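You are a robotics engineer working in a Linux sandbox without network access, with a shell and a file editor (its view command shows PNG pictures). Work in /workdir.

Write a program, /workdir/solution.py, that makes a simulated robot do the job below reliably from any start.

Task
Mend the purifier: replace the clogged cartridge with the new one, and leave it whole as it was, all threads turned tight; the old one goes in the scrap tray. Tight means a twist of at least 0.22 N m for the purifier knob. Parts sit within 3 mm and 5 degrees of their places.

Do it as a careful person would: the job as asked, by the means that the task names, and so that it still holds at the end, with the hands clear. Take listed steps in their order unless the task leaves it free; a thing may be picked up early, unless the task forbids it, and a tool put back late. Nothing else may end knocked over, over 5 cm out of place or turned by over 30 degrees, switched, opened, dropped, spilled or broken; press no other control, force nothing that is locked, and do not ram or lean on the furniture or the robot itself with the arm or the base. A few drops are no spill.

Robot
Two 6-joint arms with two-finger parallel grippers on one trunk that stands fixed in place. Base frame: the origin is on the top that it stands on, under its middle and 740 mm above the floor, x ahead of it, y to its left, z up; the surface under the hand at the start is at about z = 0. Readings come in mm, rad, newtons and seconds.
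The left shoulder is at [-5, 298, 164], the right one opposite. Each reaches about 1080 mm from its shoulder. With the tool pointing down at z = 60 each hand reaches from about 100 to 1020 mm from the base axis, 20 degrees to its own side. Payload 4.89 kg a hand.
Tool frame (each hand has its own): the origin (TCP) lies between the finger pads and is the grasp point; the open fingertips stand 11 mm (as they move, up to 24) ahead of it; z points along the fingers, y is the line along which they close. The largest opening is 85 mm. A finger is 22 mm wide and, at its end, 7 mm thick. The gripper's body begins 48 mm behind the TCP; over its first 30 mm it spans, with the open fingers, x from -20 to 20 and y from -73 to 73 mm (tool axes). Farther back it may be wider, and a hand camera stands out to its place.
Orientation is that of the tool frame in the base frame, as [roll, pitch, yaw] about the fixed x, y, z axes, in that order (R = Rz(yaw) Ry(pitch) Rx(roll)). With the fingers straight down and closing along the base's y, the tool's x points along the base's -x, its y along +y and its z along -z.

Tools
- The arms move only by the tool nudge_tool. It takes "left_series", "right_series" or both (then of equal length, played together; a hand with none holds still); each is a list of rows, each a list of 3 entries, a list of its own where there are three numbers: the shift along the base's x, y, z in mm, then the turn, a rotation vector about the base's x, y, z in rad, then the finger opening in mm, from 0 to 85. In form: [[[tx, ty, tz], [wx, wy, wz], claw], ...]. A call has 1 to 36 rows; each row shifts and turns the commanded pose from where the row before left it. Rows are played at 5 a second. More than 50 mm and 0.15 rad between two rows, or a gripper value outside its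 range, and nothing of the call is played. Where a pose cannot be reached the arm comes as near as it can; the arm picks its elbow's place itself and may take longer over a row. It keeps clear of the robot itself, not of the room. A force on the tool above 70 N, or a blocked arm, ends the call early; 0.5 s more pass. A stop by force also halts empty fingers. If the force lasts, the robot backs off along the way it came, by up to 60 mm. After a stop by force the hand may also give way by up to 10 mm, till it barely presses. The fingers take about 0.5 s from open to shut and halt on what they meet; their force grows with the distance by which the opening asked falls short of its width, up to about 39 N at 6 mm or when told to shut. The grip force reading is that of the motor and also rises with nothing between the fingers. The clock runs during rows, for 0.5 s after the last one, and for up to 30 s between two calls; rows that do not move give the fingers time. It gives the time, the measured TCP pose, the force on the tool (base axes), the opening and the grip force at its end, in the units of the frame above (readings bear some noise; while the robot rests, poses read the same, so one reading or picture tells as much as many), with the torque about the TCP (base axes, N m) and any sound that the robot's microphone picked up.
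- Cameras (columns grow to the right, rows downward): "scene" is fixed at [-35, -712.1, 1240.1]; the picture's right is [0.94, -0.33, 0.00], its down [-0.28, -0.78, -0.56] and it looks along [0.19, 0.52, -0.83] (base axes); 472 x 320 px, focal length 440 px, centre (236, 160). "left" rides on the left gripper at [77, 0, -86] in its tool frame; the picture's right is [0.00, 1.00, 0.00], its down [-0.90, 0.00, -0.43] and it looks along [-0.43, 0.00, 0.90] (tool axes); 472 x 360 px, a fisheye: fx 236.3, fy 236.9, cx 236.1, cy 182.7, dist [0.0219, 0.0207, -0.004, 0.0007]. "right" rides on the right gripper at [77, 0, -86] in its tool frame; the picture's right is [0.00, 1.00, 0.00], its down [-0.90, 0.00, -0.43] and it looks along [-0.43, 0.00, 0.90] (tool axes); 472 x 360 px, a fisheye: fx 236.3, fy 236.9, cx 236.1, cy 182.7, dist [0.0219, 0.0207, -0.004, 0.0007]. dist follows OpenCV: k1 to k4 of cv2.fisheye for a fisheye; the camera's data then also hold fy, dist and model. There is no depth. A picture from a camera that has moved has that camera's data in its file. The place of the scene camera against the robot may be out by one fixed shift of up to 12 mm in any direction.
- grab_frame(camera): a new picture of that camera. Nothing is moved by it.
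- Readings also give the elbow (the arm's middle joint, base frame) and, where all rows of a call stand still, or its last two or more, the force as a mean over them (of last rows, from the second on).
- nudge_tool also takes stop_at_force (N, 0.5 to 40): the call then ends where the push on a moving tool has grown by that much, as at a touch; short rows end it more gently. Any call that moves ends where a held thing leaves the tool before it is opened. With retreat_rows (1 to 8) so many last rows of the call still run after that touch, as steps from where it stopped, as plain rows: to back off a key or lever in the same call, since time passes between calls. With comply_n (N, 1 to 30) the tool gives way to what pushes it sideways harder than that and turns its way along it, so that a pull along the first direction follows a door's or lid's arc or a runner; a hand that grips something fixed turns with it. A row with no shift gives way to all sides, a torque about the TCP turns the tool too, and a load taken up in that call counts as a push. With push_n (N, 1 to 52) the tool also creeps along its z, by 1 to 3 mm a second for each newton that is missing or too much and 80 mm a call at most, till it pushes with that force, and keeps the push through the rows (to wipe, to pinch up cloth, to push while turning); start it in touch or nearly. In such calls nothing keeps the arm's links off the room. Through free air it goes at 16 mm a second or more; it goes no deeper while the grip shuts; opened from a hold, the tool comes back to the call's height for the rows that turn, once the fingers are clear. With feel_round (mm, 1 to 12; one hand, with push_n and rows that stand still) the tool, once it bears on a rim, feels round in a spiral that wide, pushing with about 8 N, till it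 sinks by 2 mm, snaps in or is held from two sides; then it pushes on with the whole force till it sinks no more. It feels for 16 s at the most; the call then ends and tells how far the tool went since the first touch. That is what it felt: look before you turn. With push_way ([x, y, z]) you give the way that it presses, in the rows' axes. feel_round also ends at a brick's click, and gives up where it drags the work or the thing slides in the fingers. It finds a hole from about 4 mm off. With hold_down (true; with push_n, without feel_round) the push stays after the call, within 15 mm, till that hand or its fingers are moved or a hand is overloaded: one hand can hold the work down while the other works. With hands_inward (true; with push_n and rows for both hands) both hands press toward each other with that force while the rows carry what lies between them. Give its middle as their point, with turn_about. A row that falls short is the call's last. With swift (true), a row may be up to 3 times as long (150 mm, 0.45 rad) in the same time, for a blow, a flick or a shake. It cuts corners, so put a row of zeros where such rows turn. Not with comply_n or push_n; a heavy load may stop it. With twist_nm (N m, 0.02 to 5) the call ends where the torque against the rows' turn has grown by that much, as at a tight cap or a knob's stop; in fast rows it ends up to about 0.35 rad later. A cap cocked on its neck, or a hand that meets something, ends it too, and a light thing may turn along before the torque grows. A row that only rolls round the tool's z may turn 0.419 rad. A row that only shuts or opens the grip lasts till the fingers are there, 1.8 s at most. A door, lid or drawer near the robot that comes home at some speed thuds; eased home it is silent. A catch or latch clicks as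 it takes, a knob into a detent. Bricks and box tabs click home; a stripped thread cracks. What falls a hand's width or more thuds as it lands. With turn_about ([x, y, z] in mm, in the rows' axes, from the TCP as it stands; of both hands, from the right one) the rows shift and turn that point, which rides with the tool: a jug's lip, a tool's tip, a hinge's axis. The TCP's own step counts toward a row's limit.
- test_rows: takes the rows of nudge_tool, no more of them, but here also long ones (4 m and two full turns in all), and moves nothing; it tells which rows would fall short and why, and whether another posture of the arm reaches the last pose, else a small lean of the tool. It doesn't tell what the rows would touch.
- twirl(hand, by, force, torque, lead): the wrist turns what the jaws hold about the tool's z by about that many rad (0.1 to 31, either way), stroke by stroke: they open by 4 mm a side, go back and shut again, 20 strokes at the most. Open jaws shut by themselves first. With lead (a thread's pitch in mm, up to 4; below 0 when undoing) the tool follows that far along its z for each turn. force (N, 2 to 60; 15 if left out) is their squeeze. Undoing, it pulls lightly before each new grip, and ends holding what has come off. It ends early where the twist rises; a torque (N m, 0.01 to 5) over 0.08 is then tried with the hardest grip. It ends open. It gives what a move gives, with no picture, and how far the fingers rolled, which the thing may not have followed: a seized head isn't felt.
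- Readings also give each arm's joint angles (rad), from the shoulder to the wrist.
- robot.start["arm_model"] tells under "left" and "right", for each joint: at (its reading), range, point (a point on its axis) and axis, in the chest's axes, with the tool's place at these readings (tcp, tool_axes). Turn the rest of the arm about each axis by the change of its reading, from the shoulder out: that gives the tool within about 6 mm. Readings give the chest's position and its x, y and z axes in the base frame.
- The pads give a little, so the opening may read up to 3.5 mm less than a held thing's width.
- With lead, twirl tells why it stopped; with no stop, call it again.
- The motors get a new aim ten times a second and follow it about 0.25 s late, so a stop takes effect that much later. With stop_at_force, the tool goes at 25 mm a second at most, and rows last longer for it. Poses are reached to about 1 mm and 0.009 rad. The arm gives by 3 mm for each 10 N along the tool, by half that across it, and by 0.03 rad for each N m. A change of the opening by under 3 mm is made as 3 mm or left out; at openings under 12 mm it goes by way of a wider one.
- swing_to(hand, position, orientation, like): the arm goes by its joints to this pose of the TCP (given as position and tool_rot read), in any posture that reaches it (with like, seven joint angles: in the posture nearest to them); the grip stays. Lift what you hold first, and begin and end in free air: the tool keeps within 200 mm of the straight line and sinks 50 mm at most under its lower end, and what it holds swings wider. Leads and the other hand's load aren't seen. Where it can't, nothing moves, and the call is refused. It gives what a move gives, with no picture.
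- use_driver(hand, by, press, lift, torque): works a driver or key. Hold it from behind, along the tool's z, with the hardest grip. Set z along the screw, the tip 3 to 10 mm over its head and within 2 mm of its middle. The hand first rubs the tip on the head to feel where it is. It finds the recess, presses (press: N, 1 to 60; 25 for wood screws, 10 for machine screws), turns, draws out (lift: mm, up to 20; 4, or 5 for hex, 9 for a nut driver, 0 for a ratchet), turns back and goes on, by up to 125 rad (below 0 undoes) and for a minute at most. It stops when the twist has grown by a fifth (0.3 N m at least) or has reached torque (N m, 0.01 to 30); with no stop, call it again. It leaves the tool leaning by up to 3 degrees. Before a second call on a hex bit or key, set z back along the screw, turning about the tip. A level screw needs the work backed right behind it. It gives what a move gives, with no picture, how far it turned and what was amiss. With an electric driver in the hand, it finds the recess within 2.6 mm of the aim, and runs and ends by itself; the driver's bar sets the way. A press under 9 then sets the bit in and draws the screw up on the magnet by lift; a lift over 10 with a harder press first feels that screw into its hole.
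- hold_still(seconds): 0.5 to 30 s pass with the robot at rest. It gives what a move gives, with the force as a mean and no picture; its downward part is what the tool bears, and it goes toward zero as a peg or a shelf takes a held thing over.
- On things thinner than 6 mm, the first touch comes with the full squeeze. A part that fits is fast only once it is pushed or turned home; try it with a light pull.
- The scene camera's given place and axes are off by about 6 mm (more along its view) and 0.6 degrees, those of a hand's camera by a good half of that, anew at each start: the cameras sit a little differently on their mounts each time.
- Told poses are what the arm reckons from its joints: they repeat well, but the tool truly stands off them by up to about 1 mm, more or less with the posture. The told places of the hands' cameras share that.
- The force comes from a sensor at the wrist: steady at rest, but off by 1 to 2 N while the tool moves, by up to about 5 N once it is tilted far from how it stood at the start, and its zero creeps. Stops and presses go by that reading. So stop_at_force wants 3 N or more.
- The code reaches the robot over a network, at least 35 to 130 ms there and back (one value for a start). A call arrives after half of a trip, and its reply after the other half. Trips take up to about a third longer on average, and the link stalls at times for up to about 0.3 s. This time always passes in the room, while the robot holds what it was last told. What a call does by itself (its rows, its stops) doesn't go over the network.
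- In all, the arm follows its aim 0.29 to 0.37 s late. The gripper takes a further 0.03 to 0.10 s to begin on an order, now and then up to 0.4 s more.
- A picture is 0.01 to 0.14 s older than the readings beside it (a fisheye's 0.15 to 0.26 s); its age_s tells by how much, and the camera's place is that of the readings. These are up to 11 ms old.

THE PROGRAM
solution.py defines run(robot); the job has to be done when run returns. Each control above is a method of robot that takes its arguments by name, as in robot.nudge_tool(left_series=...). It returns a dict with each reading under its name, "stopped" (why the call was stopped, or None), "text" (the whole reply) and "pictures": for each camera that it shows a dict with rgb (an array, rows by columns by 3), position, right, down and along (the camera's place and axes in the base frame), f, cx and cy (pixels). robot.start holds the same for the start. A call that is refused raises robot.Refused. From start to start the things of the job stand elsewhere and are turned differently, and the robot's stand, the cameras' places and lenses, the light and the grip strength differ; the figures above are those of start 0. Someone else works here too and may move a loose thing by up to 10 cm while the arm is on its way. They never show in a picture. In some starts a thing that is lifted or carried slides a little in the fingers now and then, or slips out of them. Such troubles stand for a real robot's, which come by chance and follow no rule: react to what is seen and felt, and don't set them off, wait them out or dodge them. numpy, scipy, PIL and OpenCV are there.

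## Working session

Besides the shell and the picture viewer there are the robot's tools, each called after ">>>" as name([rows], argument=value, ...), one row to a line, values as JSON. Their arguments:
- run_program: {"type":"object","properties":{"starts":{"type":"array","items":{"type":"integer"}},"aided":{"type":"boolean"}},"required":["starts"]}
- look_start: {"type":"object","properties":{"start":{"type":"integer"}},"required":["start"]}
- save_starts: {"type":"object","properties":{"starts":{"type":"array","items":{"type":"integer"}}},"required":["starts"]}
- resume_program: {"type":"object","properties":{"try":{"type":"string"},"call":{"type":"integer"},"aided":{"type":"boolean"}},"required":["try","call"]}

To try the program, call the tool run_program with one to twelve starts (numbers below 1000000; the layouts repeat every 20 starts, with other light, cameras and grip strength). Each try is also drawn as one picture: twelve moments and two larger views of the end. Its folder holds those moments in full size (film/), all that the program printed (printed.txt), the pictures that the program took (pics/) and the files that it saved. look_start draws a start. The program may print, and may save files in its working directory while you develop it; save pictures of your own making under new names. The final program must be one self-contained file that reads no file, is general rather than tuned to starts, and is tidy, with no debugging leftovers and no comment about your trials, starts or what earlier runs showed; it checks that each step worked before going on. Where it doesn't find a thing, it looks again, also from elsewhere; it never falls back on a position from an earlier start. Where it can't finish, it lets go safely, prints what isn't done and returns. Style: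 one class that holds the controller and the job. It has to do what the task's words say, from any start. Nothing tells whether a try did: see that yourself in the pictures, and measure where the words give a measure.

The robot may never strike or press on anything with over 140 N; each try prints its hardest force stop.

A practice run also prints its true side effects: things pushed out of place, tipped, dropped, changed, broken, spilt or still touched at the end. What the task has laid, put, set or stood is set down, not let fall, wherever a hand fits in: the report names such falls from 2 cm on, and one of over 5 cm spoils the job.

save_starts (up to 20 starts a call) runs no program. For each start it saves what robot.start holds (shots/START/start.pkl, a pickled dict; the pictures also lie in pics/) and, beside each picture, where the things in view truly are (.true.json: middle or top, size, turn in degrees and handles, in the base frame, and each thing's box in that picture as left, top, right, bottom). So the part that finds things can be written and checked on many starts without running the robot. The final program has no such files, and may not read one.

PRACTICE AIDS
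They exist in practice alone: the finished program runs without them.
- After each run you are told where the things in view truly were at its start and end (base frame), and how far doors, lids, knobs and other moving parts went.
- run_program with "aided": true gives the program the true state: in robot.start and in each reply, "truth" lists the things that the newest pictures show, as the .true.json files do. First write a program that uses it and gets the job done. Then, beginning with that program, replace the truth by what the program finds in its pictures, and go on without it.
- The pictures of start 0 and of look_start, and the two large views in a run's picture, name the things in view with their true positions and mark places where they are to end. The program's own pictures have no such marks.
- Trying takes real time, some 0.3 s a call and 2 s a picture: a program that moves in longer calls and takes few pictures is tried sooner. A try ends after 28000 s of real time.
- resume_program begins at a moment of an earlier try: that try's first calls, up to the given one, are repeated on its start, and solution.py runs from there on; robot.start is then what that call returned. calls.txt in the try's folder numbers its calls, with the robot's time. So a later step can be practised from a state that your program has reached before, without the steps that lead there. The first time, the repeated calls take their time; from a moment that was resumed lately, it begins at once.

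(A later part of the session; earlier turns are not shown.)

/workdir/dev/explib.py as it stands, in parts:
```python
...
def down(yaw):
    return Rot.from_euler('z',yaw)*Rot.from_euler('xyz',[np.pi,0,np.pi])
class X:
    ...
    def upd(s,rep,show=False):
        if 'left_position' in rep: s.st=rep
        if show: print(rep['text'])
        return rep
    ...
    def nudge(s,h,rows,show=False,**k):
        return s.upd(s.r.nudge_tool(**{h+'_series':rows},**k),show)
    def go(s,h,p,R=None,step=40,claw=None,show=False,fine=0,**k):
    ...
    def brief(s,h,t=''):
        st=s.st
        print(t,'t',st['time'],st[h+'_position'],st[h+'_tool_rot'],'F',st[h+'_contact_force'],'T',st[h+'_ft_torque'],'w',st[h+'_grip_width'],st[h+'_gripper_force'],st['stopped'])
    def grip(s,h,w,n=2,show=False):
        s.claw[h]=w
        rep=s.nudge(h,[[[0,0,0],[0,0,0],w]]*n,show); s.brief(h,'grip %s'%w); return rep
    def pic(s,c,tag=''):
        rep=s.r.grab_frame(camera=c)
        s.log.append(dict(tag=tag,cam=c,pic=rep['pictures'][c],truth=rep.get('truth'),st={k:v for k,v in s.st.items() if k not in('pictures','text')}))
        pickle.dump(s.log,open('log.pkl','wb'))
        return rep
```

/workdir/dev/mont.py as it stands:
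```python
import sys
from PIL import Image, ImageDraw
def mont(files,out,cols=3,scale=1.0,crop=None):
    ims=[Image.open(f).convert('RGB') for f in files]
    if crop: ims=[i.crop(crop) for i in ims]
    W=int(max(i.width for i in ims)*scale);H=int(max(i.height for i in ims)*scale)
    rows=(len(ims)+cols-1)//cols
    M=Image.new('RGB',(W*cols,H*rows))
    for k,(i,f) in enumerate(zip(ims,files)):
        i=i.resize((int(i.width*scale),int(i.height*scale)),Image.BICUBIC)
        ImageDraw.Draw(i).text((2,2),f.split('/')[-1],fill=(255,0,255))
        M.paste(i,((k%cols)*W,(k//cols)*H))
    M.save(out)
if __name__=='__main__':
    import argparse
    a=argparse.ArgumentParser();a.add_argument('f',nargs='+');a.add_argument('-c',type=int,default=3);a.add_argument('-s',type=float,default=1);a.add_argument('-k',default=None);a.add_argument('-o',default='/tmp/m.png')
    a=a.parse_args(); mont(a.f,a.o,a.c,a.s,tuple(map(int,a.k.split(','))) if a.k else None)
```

```bash
cd /workdir; grep -E "^(go|grip|stopped|left_mean|sound)" runs/003_start2/printed.txt | sed 's/\[-\?3.1[0-9]*, [^]]*\]//' | cut -c1-170; cd runs/003_start2/pics; ls *left.png | tr '\n' ' '; python3 /workdir/dev/mont.py $(ls *left.png | tail -n +2| head -12) -c 4 -o /tmp/m.png;  python3 /workdir/dev/mont.py $(ls *left.png | tail -n 13) -c 4 -o /tmp/m2.png
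```

```text
go [235. -80. 200.] t 231.3 [235.3, -79.5, 200.2]  F [0.0, -0.3, -1.4] T [0.05, 0.0, -0.01] w 36.0 33.9 None
go [235. -80. 220.] t 235.3 [235.4, -79.6, 219.9]  F [-0.2, 0.1, -1.6] T [-0.02, -0.04, -0.01] w 36.0 33.8 None
go [150.  60. 220.] t 237.2 [149.4, 59.5, 219.4]  F [-0.1, 0.3, -1.3] T [-0.04, -0.03, 0.01] w 36.0 33.5 None
go [150.  60.  40.] t 239.8 [150.0, 60.3, 39.8]  F [-0.7, -0.3, -0.9] T [0.04, -0.12, 0.0] w 36.0 34.0 None
stopped in row 5 (left hand): the force on the tool changed by as much as was asked; the commanded pose now lies on the row's line, as far along as the tool got
go [150.  60.  15.] t 241.6 [150.2, 59.2, 23.4]  F [0.1, -0.1, 0.0] T [0.0, -0.04, 0.0] w 36.0 33.7 stopped in row 5 (left hand): the force on the tool changed by as much
grip 55 t 243.0 [150.2, 59.2, 23.4]  F [-0.1, -0.1, -0.7] T [0.01, -0.03, 0.01] w 55.6 0.0 None
go [150.  60.  70.] t 244.1 [149.1, 60.6, 70.3]  F [-0.1, 0.2, -1.7] T [-0.02, -0.02, 0.0] w 55.6 0.0 None
go [150.  60. 220.] t 245.7 [149.7, 59.6, 219.2]  F [-0.2, 0.3, -1.0] T [-0.04, -0.04, 0.0] w 85.2 0.1 None
go [235. -80. 220.] t 247.4 [236.2, -80.1, 220.6]  F [-0.5, -0.2, -1.5] T [0.01, -0.07, 0.0] w 85.2 0.0 None
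go [235. -80. 175.] t 249.5 [235.6, -80.3, 175.2]  F [0.0, -0.2, -1.1] T [0.02, -0.01, 0.01] w 85.2 0.0 None
go [235. -80. 118.] t 252.0 [234.9, -80.3, 118.4]  F [-0.3, 0.4, -0.6] T [-0.05, -0.04, 0.0] w 85.2 0.0 None
grip 0 t 254.1 [234.9, -80.2, 118.9]  F [-0.4, 1.2, 2.0] T [-0.05, -0.02, 0.0] w 58.0 33.7 None
go [235. -80. 125.] t 255.3 [235.6, -80.2, 123.8]  F [0.6, 0.3, -1.8] T [-0.04, 0.08, 0.0] w 58.0 33.4 None
go [235. -80. 140.] t 256.6 [235.1, -79.1, 140.9]  F [-0.1, 0.8, -2.0] T [-0.11, -0.02, 0.0] w 58.0 33.7 None
go [235. -80. 200.] t 259.0 [234.3, -80.0, 200.0]  F [-0.2, -0.1, -2.1] T [0.0, -0.05, -0.01] w 58.0 33.5 None
go [235. -80. 262.] t 261.5 [235.2, -80.3, 262.4]  F [0.0, 0.1, -2.2] T [-0.01, -0.01, 0.0] w 58.0 32.9 None
left_mean force: [-0.07, 0.16, -2.09]
go [270.  90. 262.] t 264.8 [270.2, 89.8, 261.6]  F [0.3, -0.3, -2.5] T [0.04, 0.01, 0.0] w 58.0 33.8 None
go [270.  90. 105.] t 266.3 [270.3, 90.2, 104.8]  F [-0.1, 0.2, -1.2] T [-0.03, -0.04, 0.0] w 58.0 33.2 None
go [270.  90.  85.] t 267.9 [270.4, 90.4, 94.7]  F [0.4, -0.2, 0.3] T [-0.02, -0.02, 0.01] w 58.0 33.4 stopped in row 4 (left hand): the force on the tool changed by as m
grip 85 t 269.2 [270.4, 90.4, 94.7]  F [-0.1, 0.2, -0.6] T [-0.02, -0.02, 0.01] w 85.2 0.1 None
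go [270.  90. 160.] t 270.8 [270.3, 90.1, 160.2]  F [0.1, 0.5, -1.6] T [-0.08, -0.01, 0.0] w 85.2 0.0 None
go [270.  90. 230.] t 272.0 [269.0, 90.0, 229.8]  F [-0.5, -0.1, -1.2] T [0.02, -0.09, 0.0] w 85.2 0.1 None
go [235. -80. 230.] t 273.7 [235.1, -80.3, 229.8]  F [0.2, 0.3, -1.3] T [-0.06, 0.02, 0.01] w 85.2 0.0 None
go [235. -80. 175.] t 275.8 [235.3, -80.0, 174.8]  F [0.0, 0.2, -0.9] T [-0.03, -0.01, 0.0] w 85.2 0.0 None
go [235. -80. 116.] t 278.3 [235.6, -80.3, 116.2]  F [-0.2, 0.2, -0.8] T [-0.02, -0.05, 0.02] w 69.9 0.0 None
grip 0 t 280.0 [235.5, -80.3, 116.5]  F [-0.2, 0.2, -1.2] T [-0.02, -0.06, 0.01] w 41.6 33.0 None
go [235. -80. 125.] t 281.2 [234.9, -80.4, 123.6]  F [0.3, -0.3, -2.6] T [0.02, -0.11, -0.01] w 41.6 33.7 None
go [235. -80. 140.] t 282.7 [234.8, -80.0, 140.9]  F [0.6, 0.2, -2.5] T [-0.03, 0.07, 0.01] w 41.6 33.8 None
go [235. -80. 200.] t 285.1 [234.6, -79.3, 200.4]  F [0.3, 0.4, -2.1] T [-0.05, 0.04, 0.0] w 41.6 33.9 None
go [235. -80. 262.] t 287.5 [235.7, -80.1, 262.2]  F [-0.2, -0.2, -2.4] T [0.02, -0.05, -0.01] w 41.6 33.8 None
go [299. 278. 262.] t 290.3 [298.4, 277.1, 262.0]  F [-0.4, 0.2, -2.2] T [-0.02, -0.08, 0.01] w 41.6 33.8 None
go [299. 278. 110.] t 291.8 [299.0, 278.5, 109.3]  F [0.0, 0.0, -1.3] T [0.01, -0.01, 0.02] w 41.6 33.1 None
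go [299. 278.  80.] t 293.4 [300.0, 278.2, 97.1]  F [0.8, -0.1, -0.1] T [0.03, 0.0, -0.01] w 41.6 33.2 stopped in row 5 (left hand): the force on the tool changed by as m
grip 85 t 294.8 [299.9, 278.2, 96.9]  F [0.6, 0.1, -0.7] T [0.0, 0.06, 0.0] w 85.2 0.0 None
go [299. 278. 160.] t 296.4 [298.4, 278.2, 160.7]  F [-0.3, -0.1, -1.5] T [0.01, -0.06, 0.0] w 85.2 0.0 None
go [299. 278. 230.] t 297.6 [299.0, 278.1, 229.6]  F [-0.2, 0.2, -0.7] T [-0.03, -0.03, -0.01] w 85.2 0.1 None
go [235. -80. 230.] t 300.5 [235.0, -80.4, 229.6]  F [-0.1, 0.2, -1.2] T [-0.04, -0.01, 0.01] w 85.2 0.0 None
go [235. -80. 175.] t 302.5 [235.1, -79.6, 174.7]  F [-0.6, 0.2, -0.9] T [-0.03, -0.11, 0.01] w 85.2 0.0 None
go [175. -80. 120.] t 304.9 [175.7, -80.5, 120.3]  F [-0.7, -0.1, -1.0] T [0.02, -0.13, 0.01] w 85.2 0.0 None
go [175. -80. 175.] t 306.1 [174.7, -79.4, 175.5]  F [-0.3, 0.0, -1.6] T [0.0, -0.05, 0.0] w 85.2 0.2 None
go [300. -80. 230.] t 308.6 [299.9, -80.1, 230.5]  F [-0.5, 0.7, -1.5] T [-0.09, -0.09, 0.01] w 85.2 0.1 None
041_left.png 045_left.png 047_left.png 051_left.png 056_left.png 060_left.png 062_left.png 065_left.png 067_left.png 069_left.png 073_left.png 075_left.png 079_left.png 084_left.png 089_left.png 091_left.png 093_left.png 095_left.png 097_left.png 101_left.png 103_left.png 106_left.png 111_left.png 115_left.png 119_left.png 
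```

View /tmp/m.png

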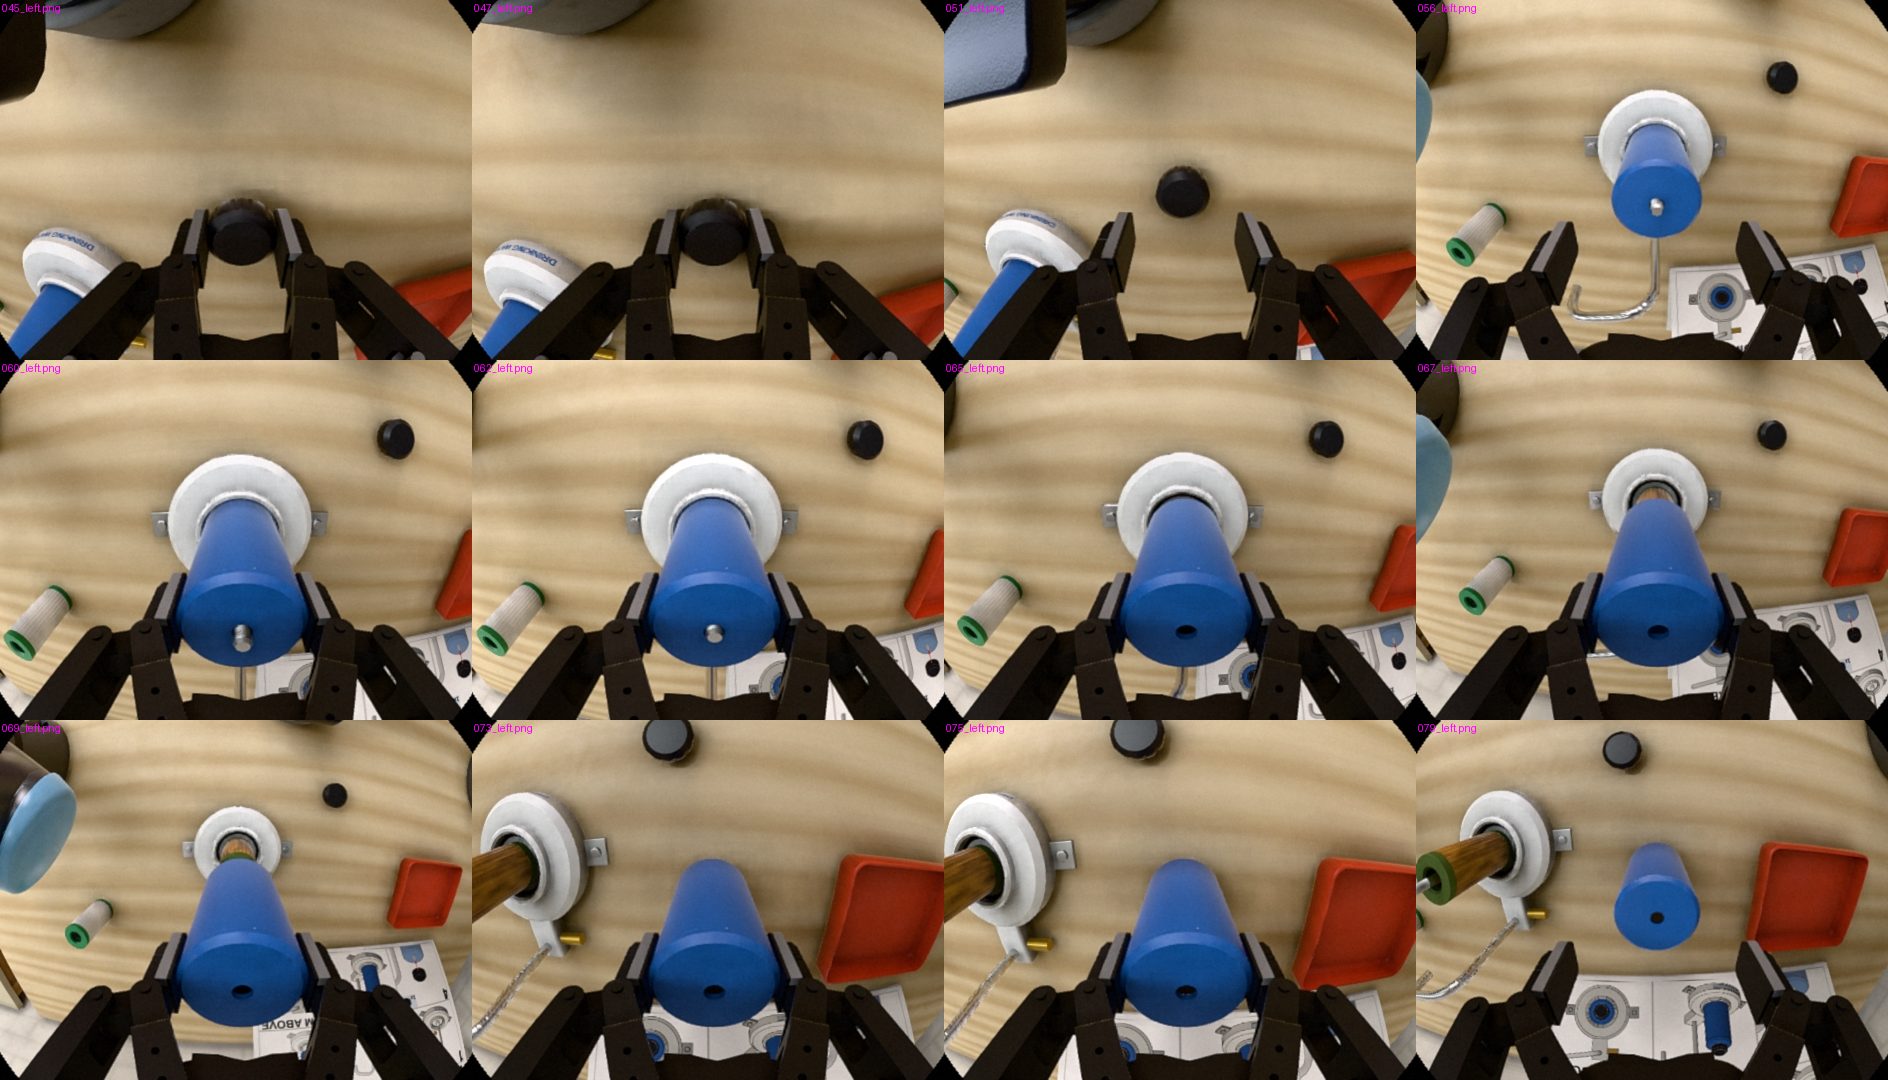

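View /tmp/m2.png

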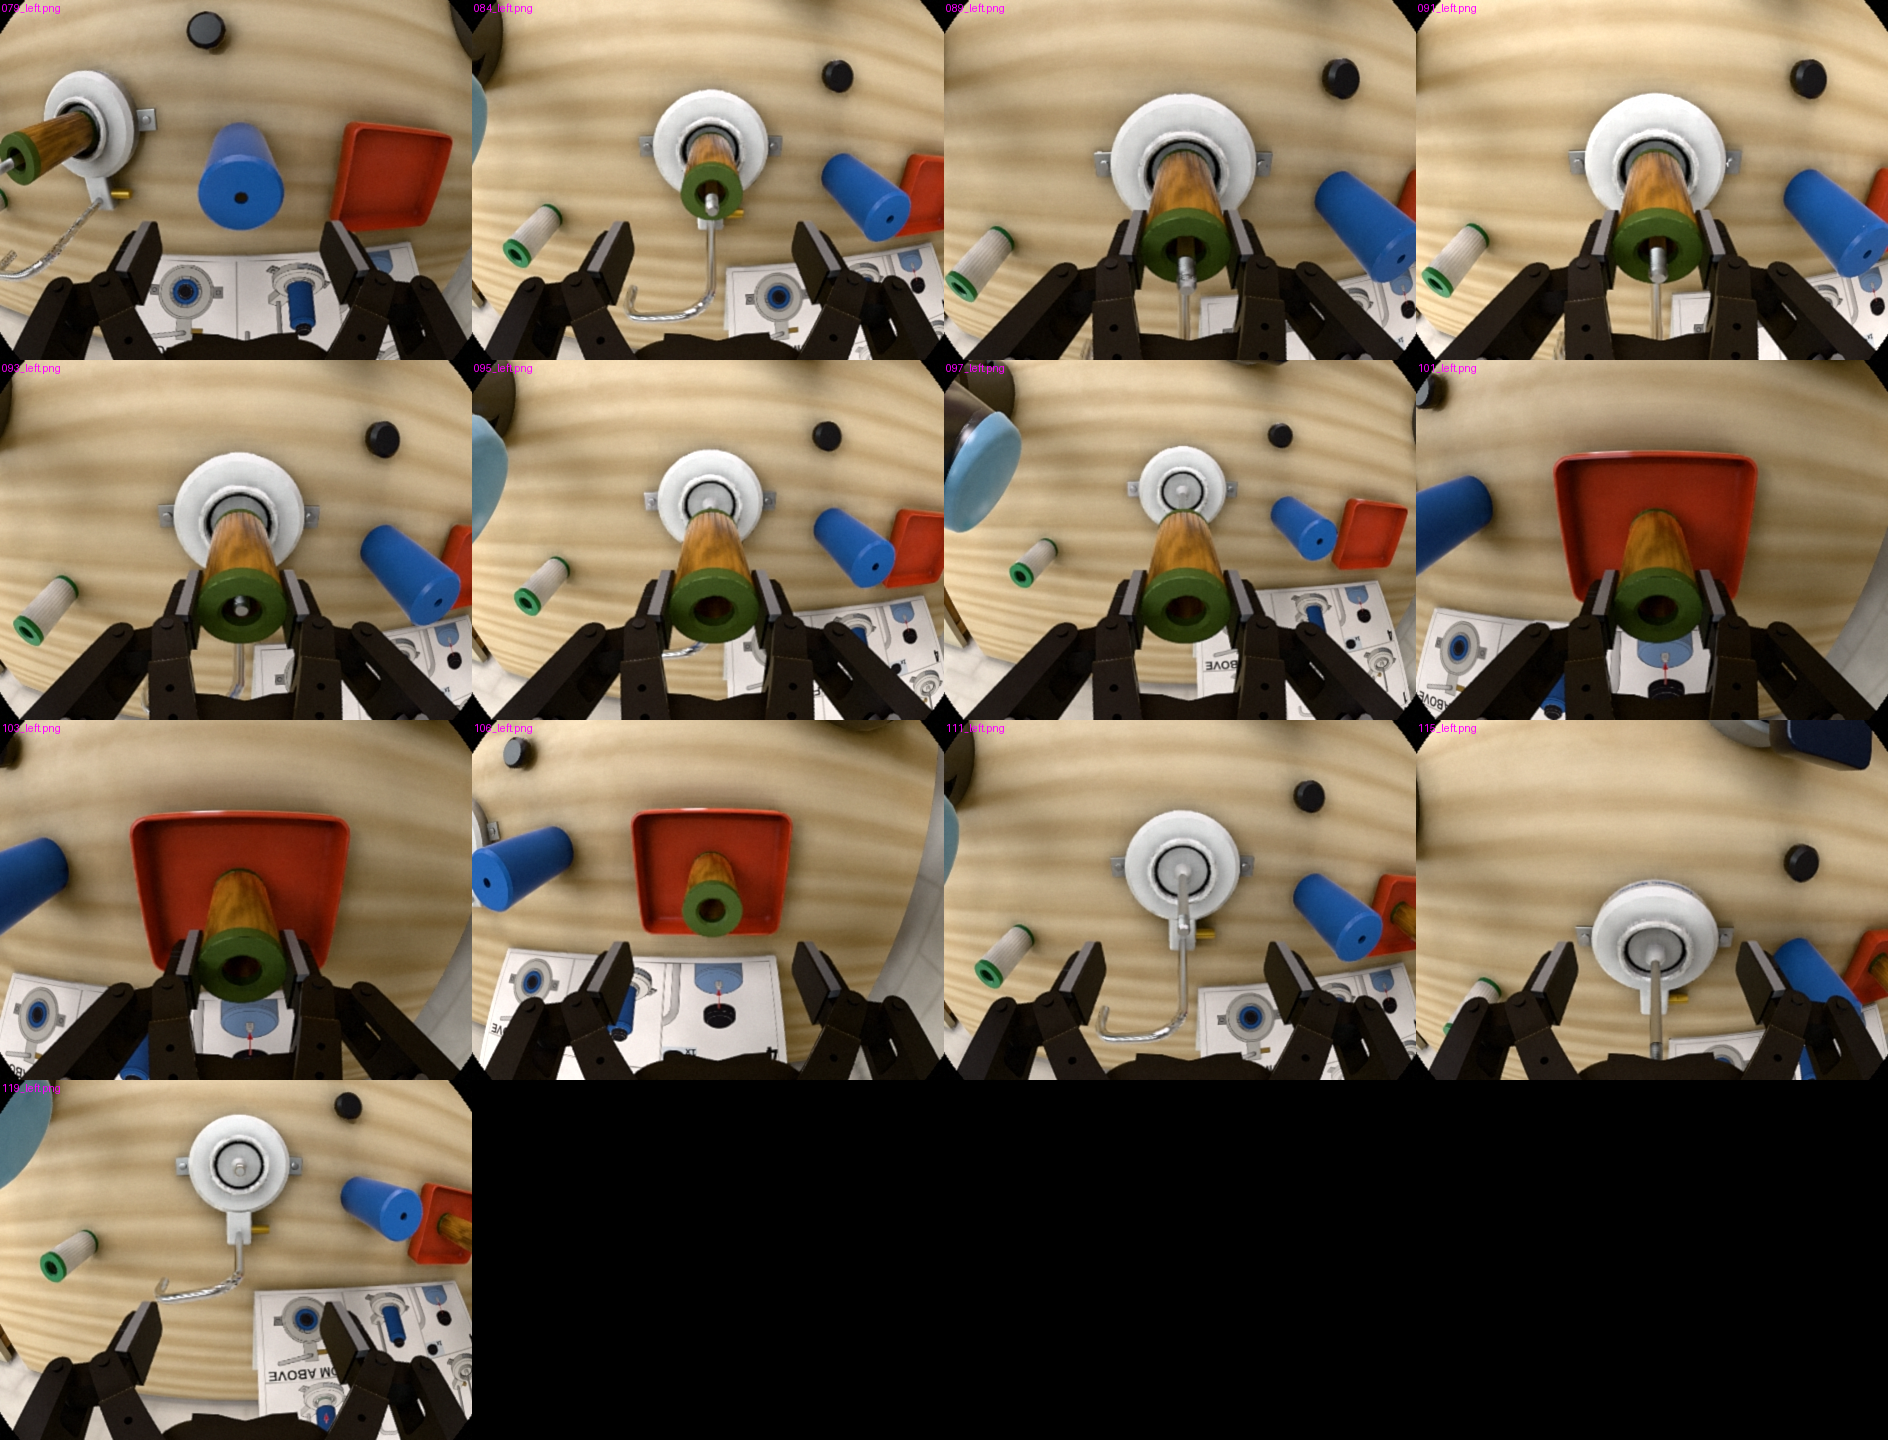

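```bash
cd /workdir; tail -2 runs/003_start2/calls.txt; cat dev/explib.py > solution.py; cat >> solution.py <<'EOF'
def run(robot):
    x=X(robot)
    P=np.array([235.,-80,0])
    h='left'
    def tr(rep):
        for t in rep['truth']:
            if 'leaf' not in t['name'] and 'tray' not in t['name']: print('    ',t['name'],t['centre'],t['yaw'],t['tilt'],end=';')
        print()
    C=np.array([337.,-324,0]);K=np.array([149.,60,0]);H=np.array([270.,91,0])
    x.go(h,C+[0,0,230]);x.go(h,C+[0,0,150],down(0),fine=1);tr(x.pic(h,'ntop'))
    x.go(h,C+[0,0,92],down(0),fine=1,step=15,claw=70)
    x.grip(h,0,4);tr(x.pic(h,'ngrip'))
    x.go(h,C+[0,0,262]);x.go(h,P+[0,0,262]);x.go(h,P+[0,0,245],down(0),fine=1);tr(x.pic(h,'nover'))
    for z in (230,150,130,110):
        x.go(h,P+[0,0,z],down(0),step=5,stop_at_force=8)
    tr(x.pic(h,'nin'))
    x.grip(h,70);x.go(h,P+[0,0,175],down(0),step=20);tr(x.pic(h,'nseated'))
    x.go(h,P+[0,0,230],claw=85);x.go(h,H+[0,0,230]);x.go(h,H+[0,0,150],down(0),fine=1);tr(x.pic(h,'htable'))
    x.go(h,H+[0,0,94],down(0),fine=1,step=15);x.grip(h,0,4);tr(x.pic(h,'hgrip'))
    x.go(h,H+[0,0,262]);x.go(h,P+[0,0,262]);x.go(h,P+[0,0,245],down(0),fine=1);tr(x.pic(h,'hover'))
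    for z in (225,200,140,125,110):
        x.go(h,P+[0,0,z],down(0),step=5,stop_at_force=8)
    tr(x.pic(h,'hin'))
    x.grip(h,85);x.go(h,P+[0,0,175],down(0),step=20);tr(x.pic(h,'hseated'))
    x.go(h,P+[0,0,230],claw=60);x.go(h,K+[0,0,230]);x.go(h,K+[0,0,70],down(0),fine=1);tr(x.pic(h,'ktable'))
    x.go(h,K+[0,0,24],down(0),fine=1,step=15);x.grip(h,0,4);tr(x.pic(h,'kgrip'))
    x.go(h,K+[0,0,230]);x.go(h,P+[0,0,230]);x.go(h,P+[0,0,175],down(0),fine=1);tr(x.pic(h,'kover'))
    x.go(h,P+[0,0,150],down(0),step=2,stop_at_force=5);tr(x.pic(h,'ktouch'))
    for i in range(3):
        rep=x.nudge(h,[[[0,0,0],[0,0,-0.14],0]]*4,push_n=5);x.brief(h,'turn'); print(rep['text'].split('chest axes')[1])
    tr(x.pic(h,'kturn'))
    for i in range(3):
        rep=x.upd(robot.twirl(hand=h,by=20,force=30,lead=1.25,torque=0.3));x.brief(h,'twirl'); print(rep['text'].split('chest axes')[1])
        tr(x.pic(h,'twirl'))
        if rep['stopped']: break
EOF
```

```text
106 308.6 s nudge_tool
107 308.6 s grab_frame
```

>>> resume_program(try="003_start2", call=107, aided=true)

```text
start 2: the program ran to its end; ended at 539 s after 70 calls; force stops 1, the hardest at 97 N; side effects: none; picture: runs/004_start2/film.png
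truly, at the start (base frame, mm): new cartridge middle [337.0, -324.0, 48.0], turned -69.0 degrees; purifier housing middle [235.0, -80.0, 78.0], turned -90.0 degrees; purifier knob middle [235.0, -80.0, 142.0], turned -90.0 degrees; scrap tray top [299.0, 278.0, 4.0], turned 90.0 degrees; purifier leaflet middle [514.0, 156.0, 133.0], turned -89.0 degrees; scrap tray middle [299.0, 278.0, 15.0], turned -90.0 degrees
truly, at the end (base frame, mm): new cartridge middle [360.0, 160.0, 21.0], turned -123.0 degrees; purifier housing middle [297.0, 271.0, 58.0], turned -93.0 degrees; purifier knob middle [235.0, -80.0, 142.0], turned -85.0 degrees; clogged cartridge middle [235.0, -81.0, 72.0], turned -89.0 degrees; scrap tray top [299.0, 278.0, 4.0], turned 90.0 degrees; purifier leaflet middle [514.0, 156.0, 133.0], turned -89.0 degrees; scrap tray middle [299.0, 278.0, 15.0], turned -90.0 degrees
's line, as far along as the tool got
     new cartridge [360.0, 160.0, 21.0] -123.0 90;     purifier housing [297.0, 271.0, 58.0] -93.0 0;     purifier knob [235.0, -80.0, 150.0] -83.0 0;     clogged cartridge [235.0, -81.0, 72.0] -89.0 0;
turn t 376.3 [234.9, -80.2, 162.8] [3.138, 0.0, 2.583] F [0.0, 1.5, 4.7] T [-0.02, 0.08, 0.06] w 35.6 33.0 None
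: [[1.0, 0.0, 0.0], [0.0, 1.0, 0.0], [0.0, 0.0, 1.0]]
stops so far: 1, the hardest at 97 N
turn t 377.9 [235.1, -80.0, 162.7] [3.136, 0.0, 2.021] F [-0.2, 1.3, 4.2] T [-0.03, 0.03, 0.06] w 35.6 32.6 None
: [[1.0, 0.0, 0.0], [0.0, 1.0, 0.0], [0.0, 0.0, 1.0]]
stops so far: 1, the hardest at 97 N
turn t 379.4 [235.3, -79.9, 162.6] [3.137, 0.0, 1.464] F [-0.8, 0.9, 4.5] T [0.03, -0.06, 0.05] w 35.6 32.5 None
: [[1.0, 0.0, 0.0], [0.0, 1.0, 0.0], [0.0, 0.0, 1.0]]
stops so far: 1, the hardest at 97 N
     new cartridge [360.0, 160.0, 21.0] -123.0 90;     purifier housing [297.0, 271.0, 58.0] -93.0 0;     purifier knob [235.0, -80.0, 149.0] -179.0 0;     clogged cartridge [235.0, -81.0, 72.0] -89.0 0;
twirl t 446.4 [235.2, -79.9, 159.9] [3.136, 0.01, -0.45] F [-0.1, 0.3, -0.7] T [-0.04, -0.02, 0.01] w 53.2 0.1 None
: [[1.0, 0.0, 0.0], [0.0, 1.0, 0.0], [0.0, 0.0, 1.0]]
stops so far: 1, the hardest at 97 N
fingers rolled: 17.628
strokes: 7
     new cartridge [360.0, 160.0, 21.0] -123.0 90;     purifier housing [297.0, 271.0, 58.0] -93.0 0;     purifier knob [235.0, -80.0, 146.0] -108.0 0;     clogged cartridge [235.0, -81.0, 72.0] -89.0 0;
twirl t 511.5 [235.2, -80.5, 156.6] [-3.128, 0.004, -0.443] F [0.1, 0.1, -0.9] T [-0.01, -0.01, 0.02] w 53.2 0.1 None
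: [[1.0, 0.0, 0.0], [0.0, 1.0, 0.0], [0.0, 0.0, 1.0]]
stops so far: 1, the hardest at 97 N
fingers rolled: 15.708
strokes: 6
     new cartridge [360.0, 160.0, 21.0] -123.0 90;     purifier housing [297.0, 271.0, 58.0] -93.0 0;     purifier knob [235.0, -80.0, 143.0] 74.0 0;     clogged cartridge [235.0, -81.0, 72.0] -89.0 0;
twirl t 538.7 [234.9, -80.6, 156.4] [-3.138, -0.011, 0.506] F [-0.4, -0.3, -1.2] T [0.05, -0.07, 0.01] w 52.4 0.0 the twist at the wrist rose to the torque asked for
: [[1.0, 0.0, 0.0], [0.0, 1.0, 0.0], [0.0, 0.0, 1.0]]
stops so far: 1, the hardest at 97 N
fingers rolled: 2.409
strokes: 3
stopped: the twist at the wrist rose to the torque asked for
     new cartridge [360.0, 160.0, 21.0] -123.0 90;     purifier housing [297.0, 271.0, 58.0] -93.0 0;     purifier knob [235.0, -80.0, 142.0] -85.0 0;     clogged cartridge [235.0, -81.0, 72.0] -89.0 0;
```

```bash
cd /workdir; sed 's/\[-\?3.1[0-9]*, [^]]*\]//' runs/004_start2/printed.txt | cut -c1-210 | head -50; cat runs/004_start2/calls.txt | sed -n 105,112p
```

```text
go [ 337. -324.  230.] t 312.7 [336.9, -324.2, 229.9] [3.087, 0.021, -3.14] F [0.4, 0.6, -1.0] T [-0.09, 0.02, -0.01] w 85.2 0.1 None
go [ 337. -324.  150.] t 314.7 [337.3, -324.5, 149.4]  F [-0.1, 0.2, 0.0] T [-0.03, -0.03, 0.03] w 85.2 0.0 None
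     new cartridge [337.0, -324.0, 48.0] -69.0 0;     purifier housing [297.0, 271.0, 58.0] -93.0 0;     purifier knob [149.0, 60.0, 10.0] -89.0 0;     clogged cartridge [235.0, -81.0, 72.0] -89.0 0;
go [ 337. -324.   92.] t 317.2 [336.9, -324.1, 92.3]  F [-0.2, 0.0, -0.7] T [-0.02, -0.05, 0.02] w 70.5 0.1 None
grip 0 t 319.0 [336.9, -324.1, 92.5]  F [-0.7, 1.3, 1.5] T [-0.11, -0.06, 0.02] w 40.8 34.1 None
     new cartridge [337.0, -324.0, 48.0] -70.0 0;     purifier housing [297.0, 271.0, 58.0] -93.0 0;     purifier knob [149.0, 60.0, 10.0] -89.0 0;     clogged cartridge [235.0, -81.0, 72.0] -89.0 0;
go [ 337. -324.  262.] t 320.8 [336.7, -323.7, 260.6]  F [-0.2, -0.5, -2.4] T [0.09, -0.05, 0.0] w 40.8 33.6 None
go [235. -80. 262.] t 322.9 [235.3, -80.0, 262.4]  F [-0.2, 0.0, -1.6] T [0.0, -0.05, 0.02] w 40.4 33.6 None
go [235. -80. 245.] t 324.7 [234.5, -80.1, 244.9]  F [0.4, 0.5, -1.6] T [-0.05, 0.05, 0.01] w 40.4 34.5 None
     new cartridge [234.0, -80.0, 200.0] -74.0 1;     purifier housing [297.0, 271.0, 58.0] -93.0 0;     purifier knob [149.0, 60.0, 10.0] -89.0 0;     clogged cartridge [235.0, -81.0, 72.0] -89.0 0;
go [235. -80. 230.] t 326.1 [235.1, -80.3, 229.7]  F [-0.1, 0.2, -1.6] T [-0.03, -0.03, 0.03] w 40.4 34.0 None
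go [235. -80. 150.] t 327.9 [235.5, -80.3, 211.8]  F [0.1, 0.7, 0.9] T [-0.1, -0.01, 0.01] w 40.4 33.7 stopped in row 6 (left hand): the force on the tool changed by as much as was asked; the commanded pose now
go [235. -80. 130.] t 329.0 [235.6, -80.4, 211.8]  F [0.1, 0.5, 0.9] T [-0.1, 0.01, 0.0] w 40.4 33.5 stopped in row 3 (left hand): the force on the tool changed by as much as was asked; the commanded pose now l
go [235. -80. 110.] t 330.1 [235.6, -80.4, 211.8]  F [0.1, 0.5, 0.8] T [-0.09, 0.03, 0.01] w 40.4 34.1 stopped in row 3 (left hand): the force on the tool changed by as much as was asked; the commanded pose now
     new cartridge [235.0, -80.0, 167.0] -73.0 0;     purifier housing [297.0, 271.0, 58.0] -93.0 0;     purifier knob [149.0, 60.0, 10.0] -89.0 0;     clogged cartridge [235.0, -81.0, 72.0] -89.0 0;
grip 70 t 331.5 [235.6, -80.4, 211.8]  F [0.1, 0.7, -0.1] T [-0.08, 0.01, 0.01] w 70.5 0.0 None
go [235. -80. 175.] t 332.6 [234.6, -79.9, 175.1]  F [0.0, 0.7, -0.4] T [-0.1, -0.01, 0.01] w 70.5 0.1 None
     new cartridge [235.0, -80.0, 167.0] -73.0 0;     purifier housing [297.0, 271.0, 58.0] -93.0 0;     purifier knob [149.0, 60.0, 10.0] -89.0 0;     clogged cartridge [235.0, -81.0, 72.0] -89.0 0;
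go [235. -80. 230.] t 333.8 [234.5, -80.0, 230.3]  F [0.1, 0.0, -1.1] T [0.0, -0.01, 0.0] w 85.2 0.0 None
go [270.  91. 230.] t 335.6 [270.0, 91.1, 229.8]  F [0.1, 0.6, -0.5] T [-0.07, -0.02, 0.0] w 85.2 0.0 None
go [270.  91. 150.] t 337.6 [271.3, 90.8, 150.5]  F [0.6, 0.2, -0.7] T [-0.01, 0.06, 0.01] w 85.2 0.0 None
     new cartridge [235.0, -80.0, 167.0] -73.0 0;     purifier housing [297.0, 271.0, 58.0] -93.0 0;     purifier knob [149.0, 60.0, 10.0] -89.0 0;     clogged cartridge [235.0, -81.0, 72.0] -89.0 0;
go [270.  91.  94.] t 340.3 [270.2, 91.3, 93.6]  F [0.6, -0.2, -1.2] T [0.04, 0.06, 0.02] w 85.2 0.0 None
grip 0 t 342.4 [270.0, 91.3, 93.6]  F [0.7, -0.1, -1.2] T [0.02, 0.07, 0.02] w 0.0 26.5 None
     new cartridge [235.0, -80.0, 167.0] -73.0 0;     purifier housing [297.0, 271.0, 58.0] -93.0 0;     purifier knob [149.0, 60.0, 10.0] -89.0 0;     clogged cartridge [235.0, -81.0, 72.0] -89.0 0;
go [270.  91. 262.] t 344.2 [269.9, 91.4, 262.9]  F [0.5, 0.3, -1.3] T [-0.05, 0.05, -0.01] w 0.0 25.8 None
go [235. -80. 262.] t 346.0 [234.8, -80.8, 261.2]  F [0.1, -0.1, -1.2] T [0.01, 0.01, 0.01] w 0.0 26.1 None
go [235. -80. 245.] t 347.8 [235.4, -80.0, 244.9]  F [0.2, 0.3, -0.7] T [-0.04, 0.0, 0.01] w 0.0 26.6 None
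     new cartridge [235.0, -80.0, 167.0] -73.0 0;     purifier housing [297.0, 271.0, 58.0] -93.0 0;     purifier knob [149.0, 60.0, 10.0] -89.0 0;     clogged cartridge [235.0, -81.0, 72.0] -89.0 0;
go [235. -80. 225.] t 349.3 [235.2, -80.1, 237.6]  F [0.4, 0.6, 0.5] T [-0.05, 0.03, 0.01] w 0.0 25.9 stopped in row 4 (left hand): the force on the tool changed by as much as was asked; the commanded pose now 
go [235. -80. 200.] t 350.4 [235.3, -80.2, 237.6]  F [0.2, 1.0, 0.5] T [-0.08, 0.01, 0.02] w 0.0 26.1 stopped in row 3 (left hand): the force on the tool changed by as much as was asked; the commanded pose now 
go [235. -80. 140.] t 351.5 [235.3, -80.2, 237.6]  F [0.5, 0.4, 0.8] T [-0.01, 0.04, 0.02] w 0.0 26.5 stopped in row 3 (left hand): the force on the tool changed by as much as was asked; the commanded pose now 
go [235. -80. 125.] t 352.6 [235.3, -80.2, 237.6]  F [0.5, 0.6, 0.3] T [-0.04, 0.03, 0.02] w 0.0 26.7 stopped in row 3 (left hand): the force on the tool changed by as much as was asked; the commanded pose now 
go [235. -80. 110.] t 353.7 [235.3, -80.2, 237.6]  F [0.7, 0.4, 0.3] T [0.0, 0.06, 0.01] w 0.0 26.0 stopped in row 3 (left hand): the force on the tool changed by as much as was asked; the commanded pose now li
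     new cartridge [235.0, -80.0, 166.0] -73.0 0;     purifier housing [297.0, 271.0, 58.0] -93.0 0;     purifier knob [149.0, 60.0, 10.0] -89.0 0;     clogged cartridge [235.0, -81.0, 72.0] -89.0 0;
grip 85 t 355.5 [235.2, -80.2, 237.4]  F [0.3, 0.1, -1.0] T [0.01, 0.02, 0.02] w 85.2 0.0 None
go [235. -80. 175.] t 357.0 [235.2, -79.2, 175.4]  F [-0.1, 0.5, -0.7] T [-0.07, -0.03, 0.04] w 85.2 0.1 None
     new cartridge [235.0, -81.0, 167.0] -73.0 0;     purifier housing [297.0, 271.0, 58.0] -93.0 0;     purifier knob [149.0, 60.0, 10.0] -89.0 0;     clogged cartridge [235.0, -81.0, 72.0] -89.0 0;
go [235. -80. 230.] t 358.2 [234.0, -80.3, 229.9]  F [0.5, 0.3, -1.4] T [-0.04, 0.06, 0.0] w 60.5 0.1 None
go [149.  60. 230.] t 359.9 [150.0, 60.6, 229.7]  F [0.6, -0.7, -0.9] T [0.13, 0.07, 0.02] w 60.5 0.1 None
go [149.  60.  70.] t 362.4 [148.7, 60.7, 69.1]  F [0.4, 0.3, -0.8] T [-0.02, 0.07, 0.02] w 60.5 0.0 None
     new cartridge [360.0, 160.0, 21.0] -123.0 90;     purifier housing [297.0, 271.0, 58.0] -93.0 0;     purifier knob [149.0, 60.0, 10.0] -89.0 0;     clogged cartridge [235.0, -81.0, 72.0] -89.0 0;
go [149.  60.  24.] t 364.9 [148.9, 59.7, 23.4]  F [0.3, 0.6, -1.1] T [-0.1, 0.02, 0.03] w 60.5 0.0 None
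grip 0 t 366.6 [148.9, 59.7, 23.5]  F [0.4, 0.7, -1.1] T [-0.1, 0.05, 0.01] w 36.0 34.2 None
     new cartridge [360.0, 160.0, 21.0] -123.0 90;     purifier housing [297.0, 271.0, 58.0] -93.0 0;     purifier knob [149.0, 60.0, 10.0] -89.0 0;     clogged cartridge [235.0, -81.0, 72.0] -89.0 0;
go [149.  60. 230.] t 368.6 [149.1, 59.9, 230.2]  F [0.5, 0.3, -1.6] T [-0.03, 0.06, -0.01] w 36.0 33.6 None
go [235. -80. 230.] t 370.4 [235.4, -80.7, 229.6]  F [-0.2, 0.1, -1.3] T [-0.01, -0.05, 0.0] w 36.0 34.0 None
go [235. -80. 175.] t 372.4 [234.9, -79.7, 175.2]  F [0.5, 0.1, -1.1] T [-0.01, 0.05, 0.02] w 35.6 33.6 None
     new cartridge [360.0, 160.0, 21.0] -123.0 90;     purifier housing [297.0, 271.0, 58.0] -93.0 0;     purifier knob [235.0, -79.0, 162.0] -84.0 0;     clogged cartridge [235.0, -81.0, 72.0] -89.0 0;
go [235. -80. 150.] t 374.7 [234.9, -80.4, 162.9]  F [0.2, -0.1, -0.1] T [-0.01, -0.01, 0.01] w 35.6 32.8 stopped in row 9 (left hand): the force on the tool changed by as much as was asked; the commanded pose 
105 309.6 s nudge_tool
106 310.5 s nudge_tool
107 310.5 s grab_frame
108 312.7 s nudge_tool
109 313.8 s nudge_tool
110 314.7 s nudge_tool
111 314.8 s grab_frame
112 316.3 s nudge_tool
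```

View /workdir/runs/004_start2/film.png

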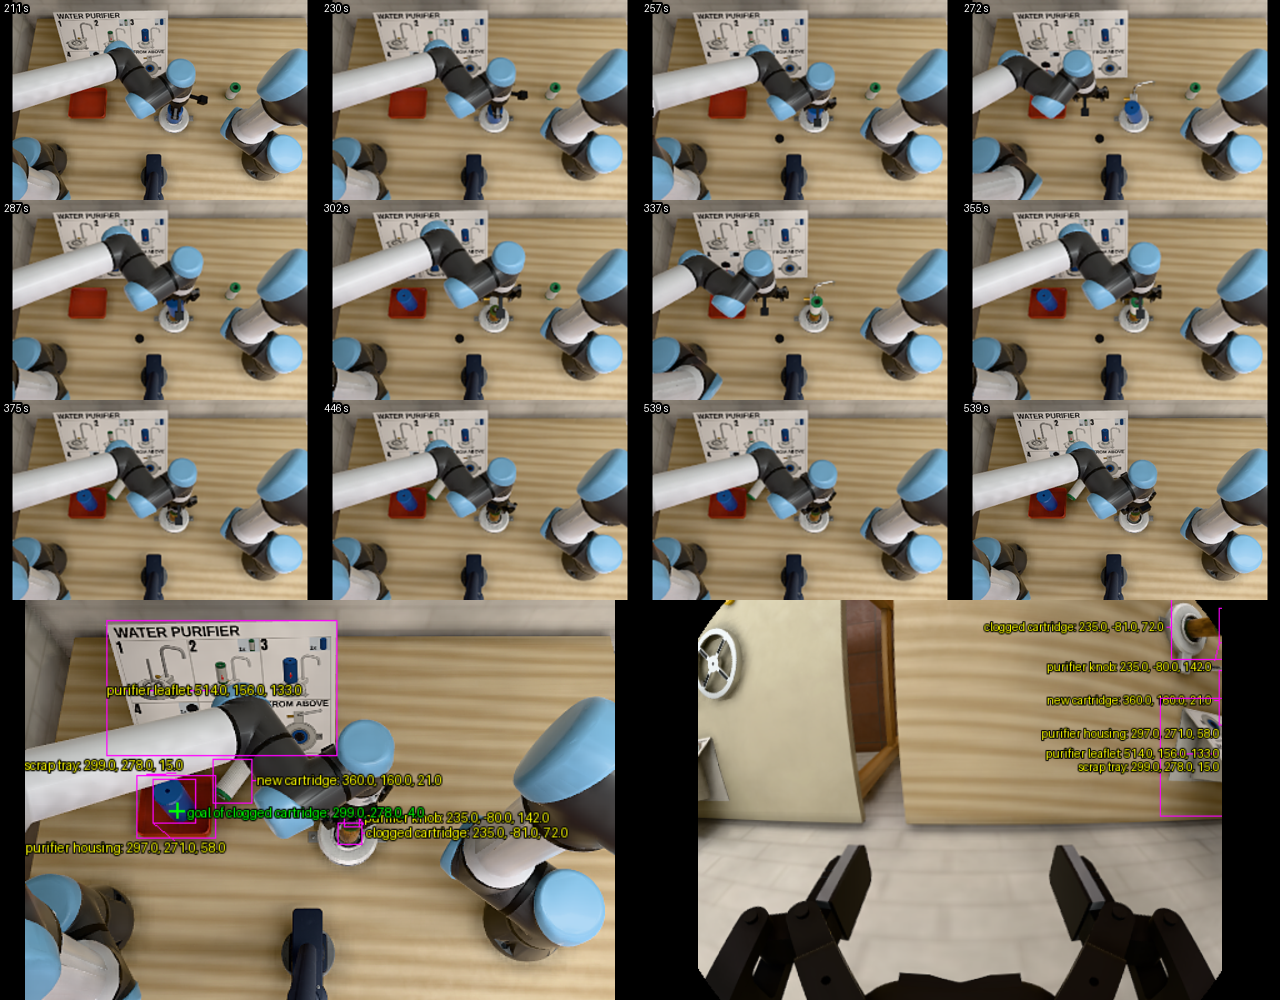

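```bash
cd /workdir; paste <(sed -n 28,62p runs/003_start2/calls.txt) <(sed -n 28,62p runs/004_start2/calls.txt); ls runs/004_start2/pics | head -30 | tr '\n' ' '
```

```text
28 211.5 s grab_frame	28 211.5 s grab_frame
29 229.6 s twirl	29 229.6 s twirl
30 231.3 s nudge_tool	30 231.3 s nudge_tool
31 234.4 s nudge_tool	31 234.4 s nudge_tool
32 235.3 s nudge_tool	32 235.3 s nudge_tool
33 235.4 s grab_frame	33 235.4 s grab_frame
34 237.2 s nudge_tool	34 237.2 s nudge_tool
35 238.9 s nudge_tool	35 238.9 s nudge_tool
36 239.8 s nudge_tool	36 239.8 s nudge_tool
37 239.9 s grab_frame	37 239.9 s grab_frame
38 241.6 s nudge_tool	38 241.6 s nudge_tool
39 241.7 s grab_frame	39 241.7 s grab_frame
40 243.0 s nudge_tool	40 243.0 s nudge_tool
41 244.1 s nudge_tool	41 244.1 s nudge_tool
42 244.2 s grab_frame	42 244.2 s grab_frame
43 245.7 s nudge_tool	43 245.7 s nudge_tool
44 247.4 s nudge_tool	44 247.4 s nudge_tool
45 248.6 s nudge_tool	45 248.6 s nudge_tool
46 249.5 s nudge_tool	46 249.5 s nudge_tool
47 249.5 s grab_frame	47 249.5 s grab_frame
48 251.1 s nudge_tool	48 251.1 s nudge_tool
49 252.0 s nudge_tool	49 252.0 s nudge_tool
50 254.1 s nudge_tool	50 254.1 s nudge_tool
51 254.2 s grab_frame	51 254.2 s grab_frame
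52 255.3 s nudge_tool	52 255.3 s nudge_tool
53 255.3 s grab_frame	53 255.3 s grab_frame
54 256.6 s nudge_tool	54 256.6 s nudge_tool
55 256.7 s grab_frame	55 256.7 s grab_frame
56 259.0 s nudge_tool	56 259.1 s nudge_tool
57 259.1 s grab_frame	57 259.2 s grab_frame
58 261.5 s nudge_tool	58 261.6 s nudge_tool
59 261.5 s grab_frame	59 261.6 s grab_frame
60 263.1 s hold_still	60 263.2 s hold_still
61 264.8 s nudge_tool	61 264.9 s nudge_tool
62 266.3 s nudge_tool	62 266.4 s nudge_tool
122_left.json 122_left.png 126_left.json 126_left.png 131_left.json 131_left.png 136_left.json 136_left.png 141_left.json 141_left.png 144_left.json 144_left.png 150_left.json 150_left.png 154_left.json 154_left.png 159_left.json 159_left.png 165_left.json 165_left.png 169_left.json 169_left.png 174_left.json 174_left.png 178_left.json 178_left.png 183_left.json 183_left.png 186_left.json 186_left.png 
```

```bash
cd /workdir; cat > dev/cam.py <<'EOF'
import numpy as np, pickle, cv2
from scipy.spatial.transform import Rotation as Rot
class Cam:
    def __init__(s,p,dt=(0,0,0),dr=(0,0,0)):
        s.p=p; s.rgb=p['rgb']
        A=np.array([p['right'],p['down'],p['along']]).T
        u,_,v=np.linalg.svd(A);A=u@v
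        s.o=np.array(p['position'])+A@np.array(dt); s.A=A@Rot.from_rotvec(dr).as_matrix()
    def proj(s,X):
        c=(np.asarray(X,float)-s.o)@s.A; p=s.p
        if p.get('model')!='fisheye':
            return np.stack([p['f']*c[...,0]/c[...,2]+p['cx'],p['f']*c[...,1]/c[...,2]+p['cy']],-1)
        r=np.hypot(c[...,0],c[...,1])+1e-9; t=np.arctan2(r,c[...,2]);k=p['dist'];t2=t*t
        td=t*(1+t2*(k[0]+t2*(k[1]+t2*(k[2]+t2*k[3]))))
        return np.stack([p['f']*td*c[...,0]/r+p['cx'],p['fy']*td*c[...,1]/r+p['cy']],-1)
    def ray(s,uv):
        p=s.p;uv=np.asarray(uv,float)
        if p.get('model')!='fisheye':
            d=np.stack([(uv[...,0]-p['cx'])/p['f'],(uv[...,1]-p['cy'])/p['f'],np.ones(uv.shape[:-1])],-1)
            return (d/np.linalg.norm(d,axis=-1,keepdims=True))@s.A.T
        a=(uv[...,0]-p['cx'])/p['f'];b=(uv[...,1]-p['cy'])/p['fy'];td=np.hypot(a,b)+1e-9;t=td.copy();k=p['dist']
        for _ in range(8):
            t2=t*t;t=td/(1+t2*(k[0]+t2*(k[1]+t2*(k[2]+t2*k[3]))))
        return np.stack([np.sin(t)*a/td,np.sin(t)*b/td,np.cos(t)],-1)@s.A.T
    def onz(s,uv,z):
        d=s.ray(uv);return s.o+d*((z-s.o[2])/d[...,2:3])
    def warp(s,c,e1,e2,half,res):
        g=np.arange(-half,half+1e-6,res); U,V=np.meshgrid(g,g)
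        uv=s.proj(np.array(c)+U[...,None]*np.array(e1)+V[...,None]*np.array(e2)).astype(np.float32)
        return cv2.remap(s.rgb,uv[...,0],uv[...,1],cv2.INTER_CUBIC)
def load(run): return pickle.load(open(f'/workdir/runs/{run}/log.pkl','rb'))
EOF
cat > /tmp/a.py <<'EOF'
import sys; sys.path.insert(0,'/workdir/dev')
from cam import *
from PIL import Image
L=load('002_start2')+load('003_start2')+load('004_start2')
def get(tag,k=0): return [e for e in L if e['tag']==tag][k]
out=[]
for tag,box in [('low',(176,130,296,250)),('htop',(180,130,300,250)),('rod2',(180,170,300,350)),('rod3',(180,25,300,145)),('kgrip',(180,170,300,290)),('ntop',(180,100,300,220)),('ngrip',(175,150,305,290)),('knobtable',(190,140,290,240))]:
    im=Image.fromarray(get(tag)['pic']['rgb']).crop(box); s=440/max(im.size)
    im=im.resize((int(im.width*s),int(im.height*s)),Image.BICUBIC)
    if tag in('kgrip','knobtable','low'): im=Image.fromarray((255*(np.array(im)/255.)**0.5).astype(np.uint8))
    out.append(im)
M=Image.new('RGB',(1760,880))
for i,im in enumerate(out): M.paste(im,((i%4)*440,(i//4)*440))
M.save('/tmp/m.png')
EOF
python3 /tmp/a.py
```

```text
(no output)
```

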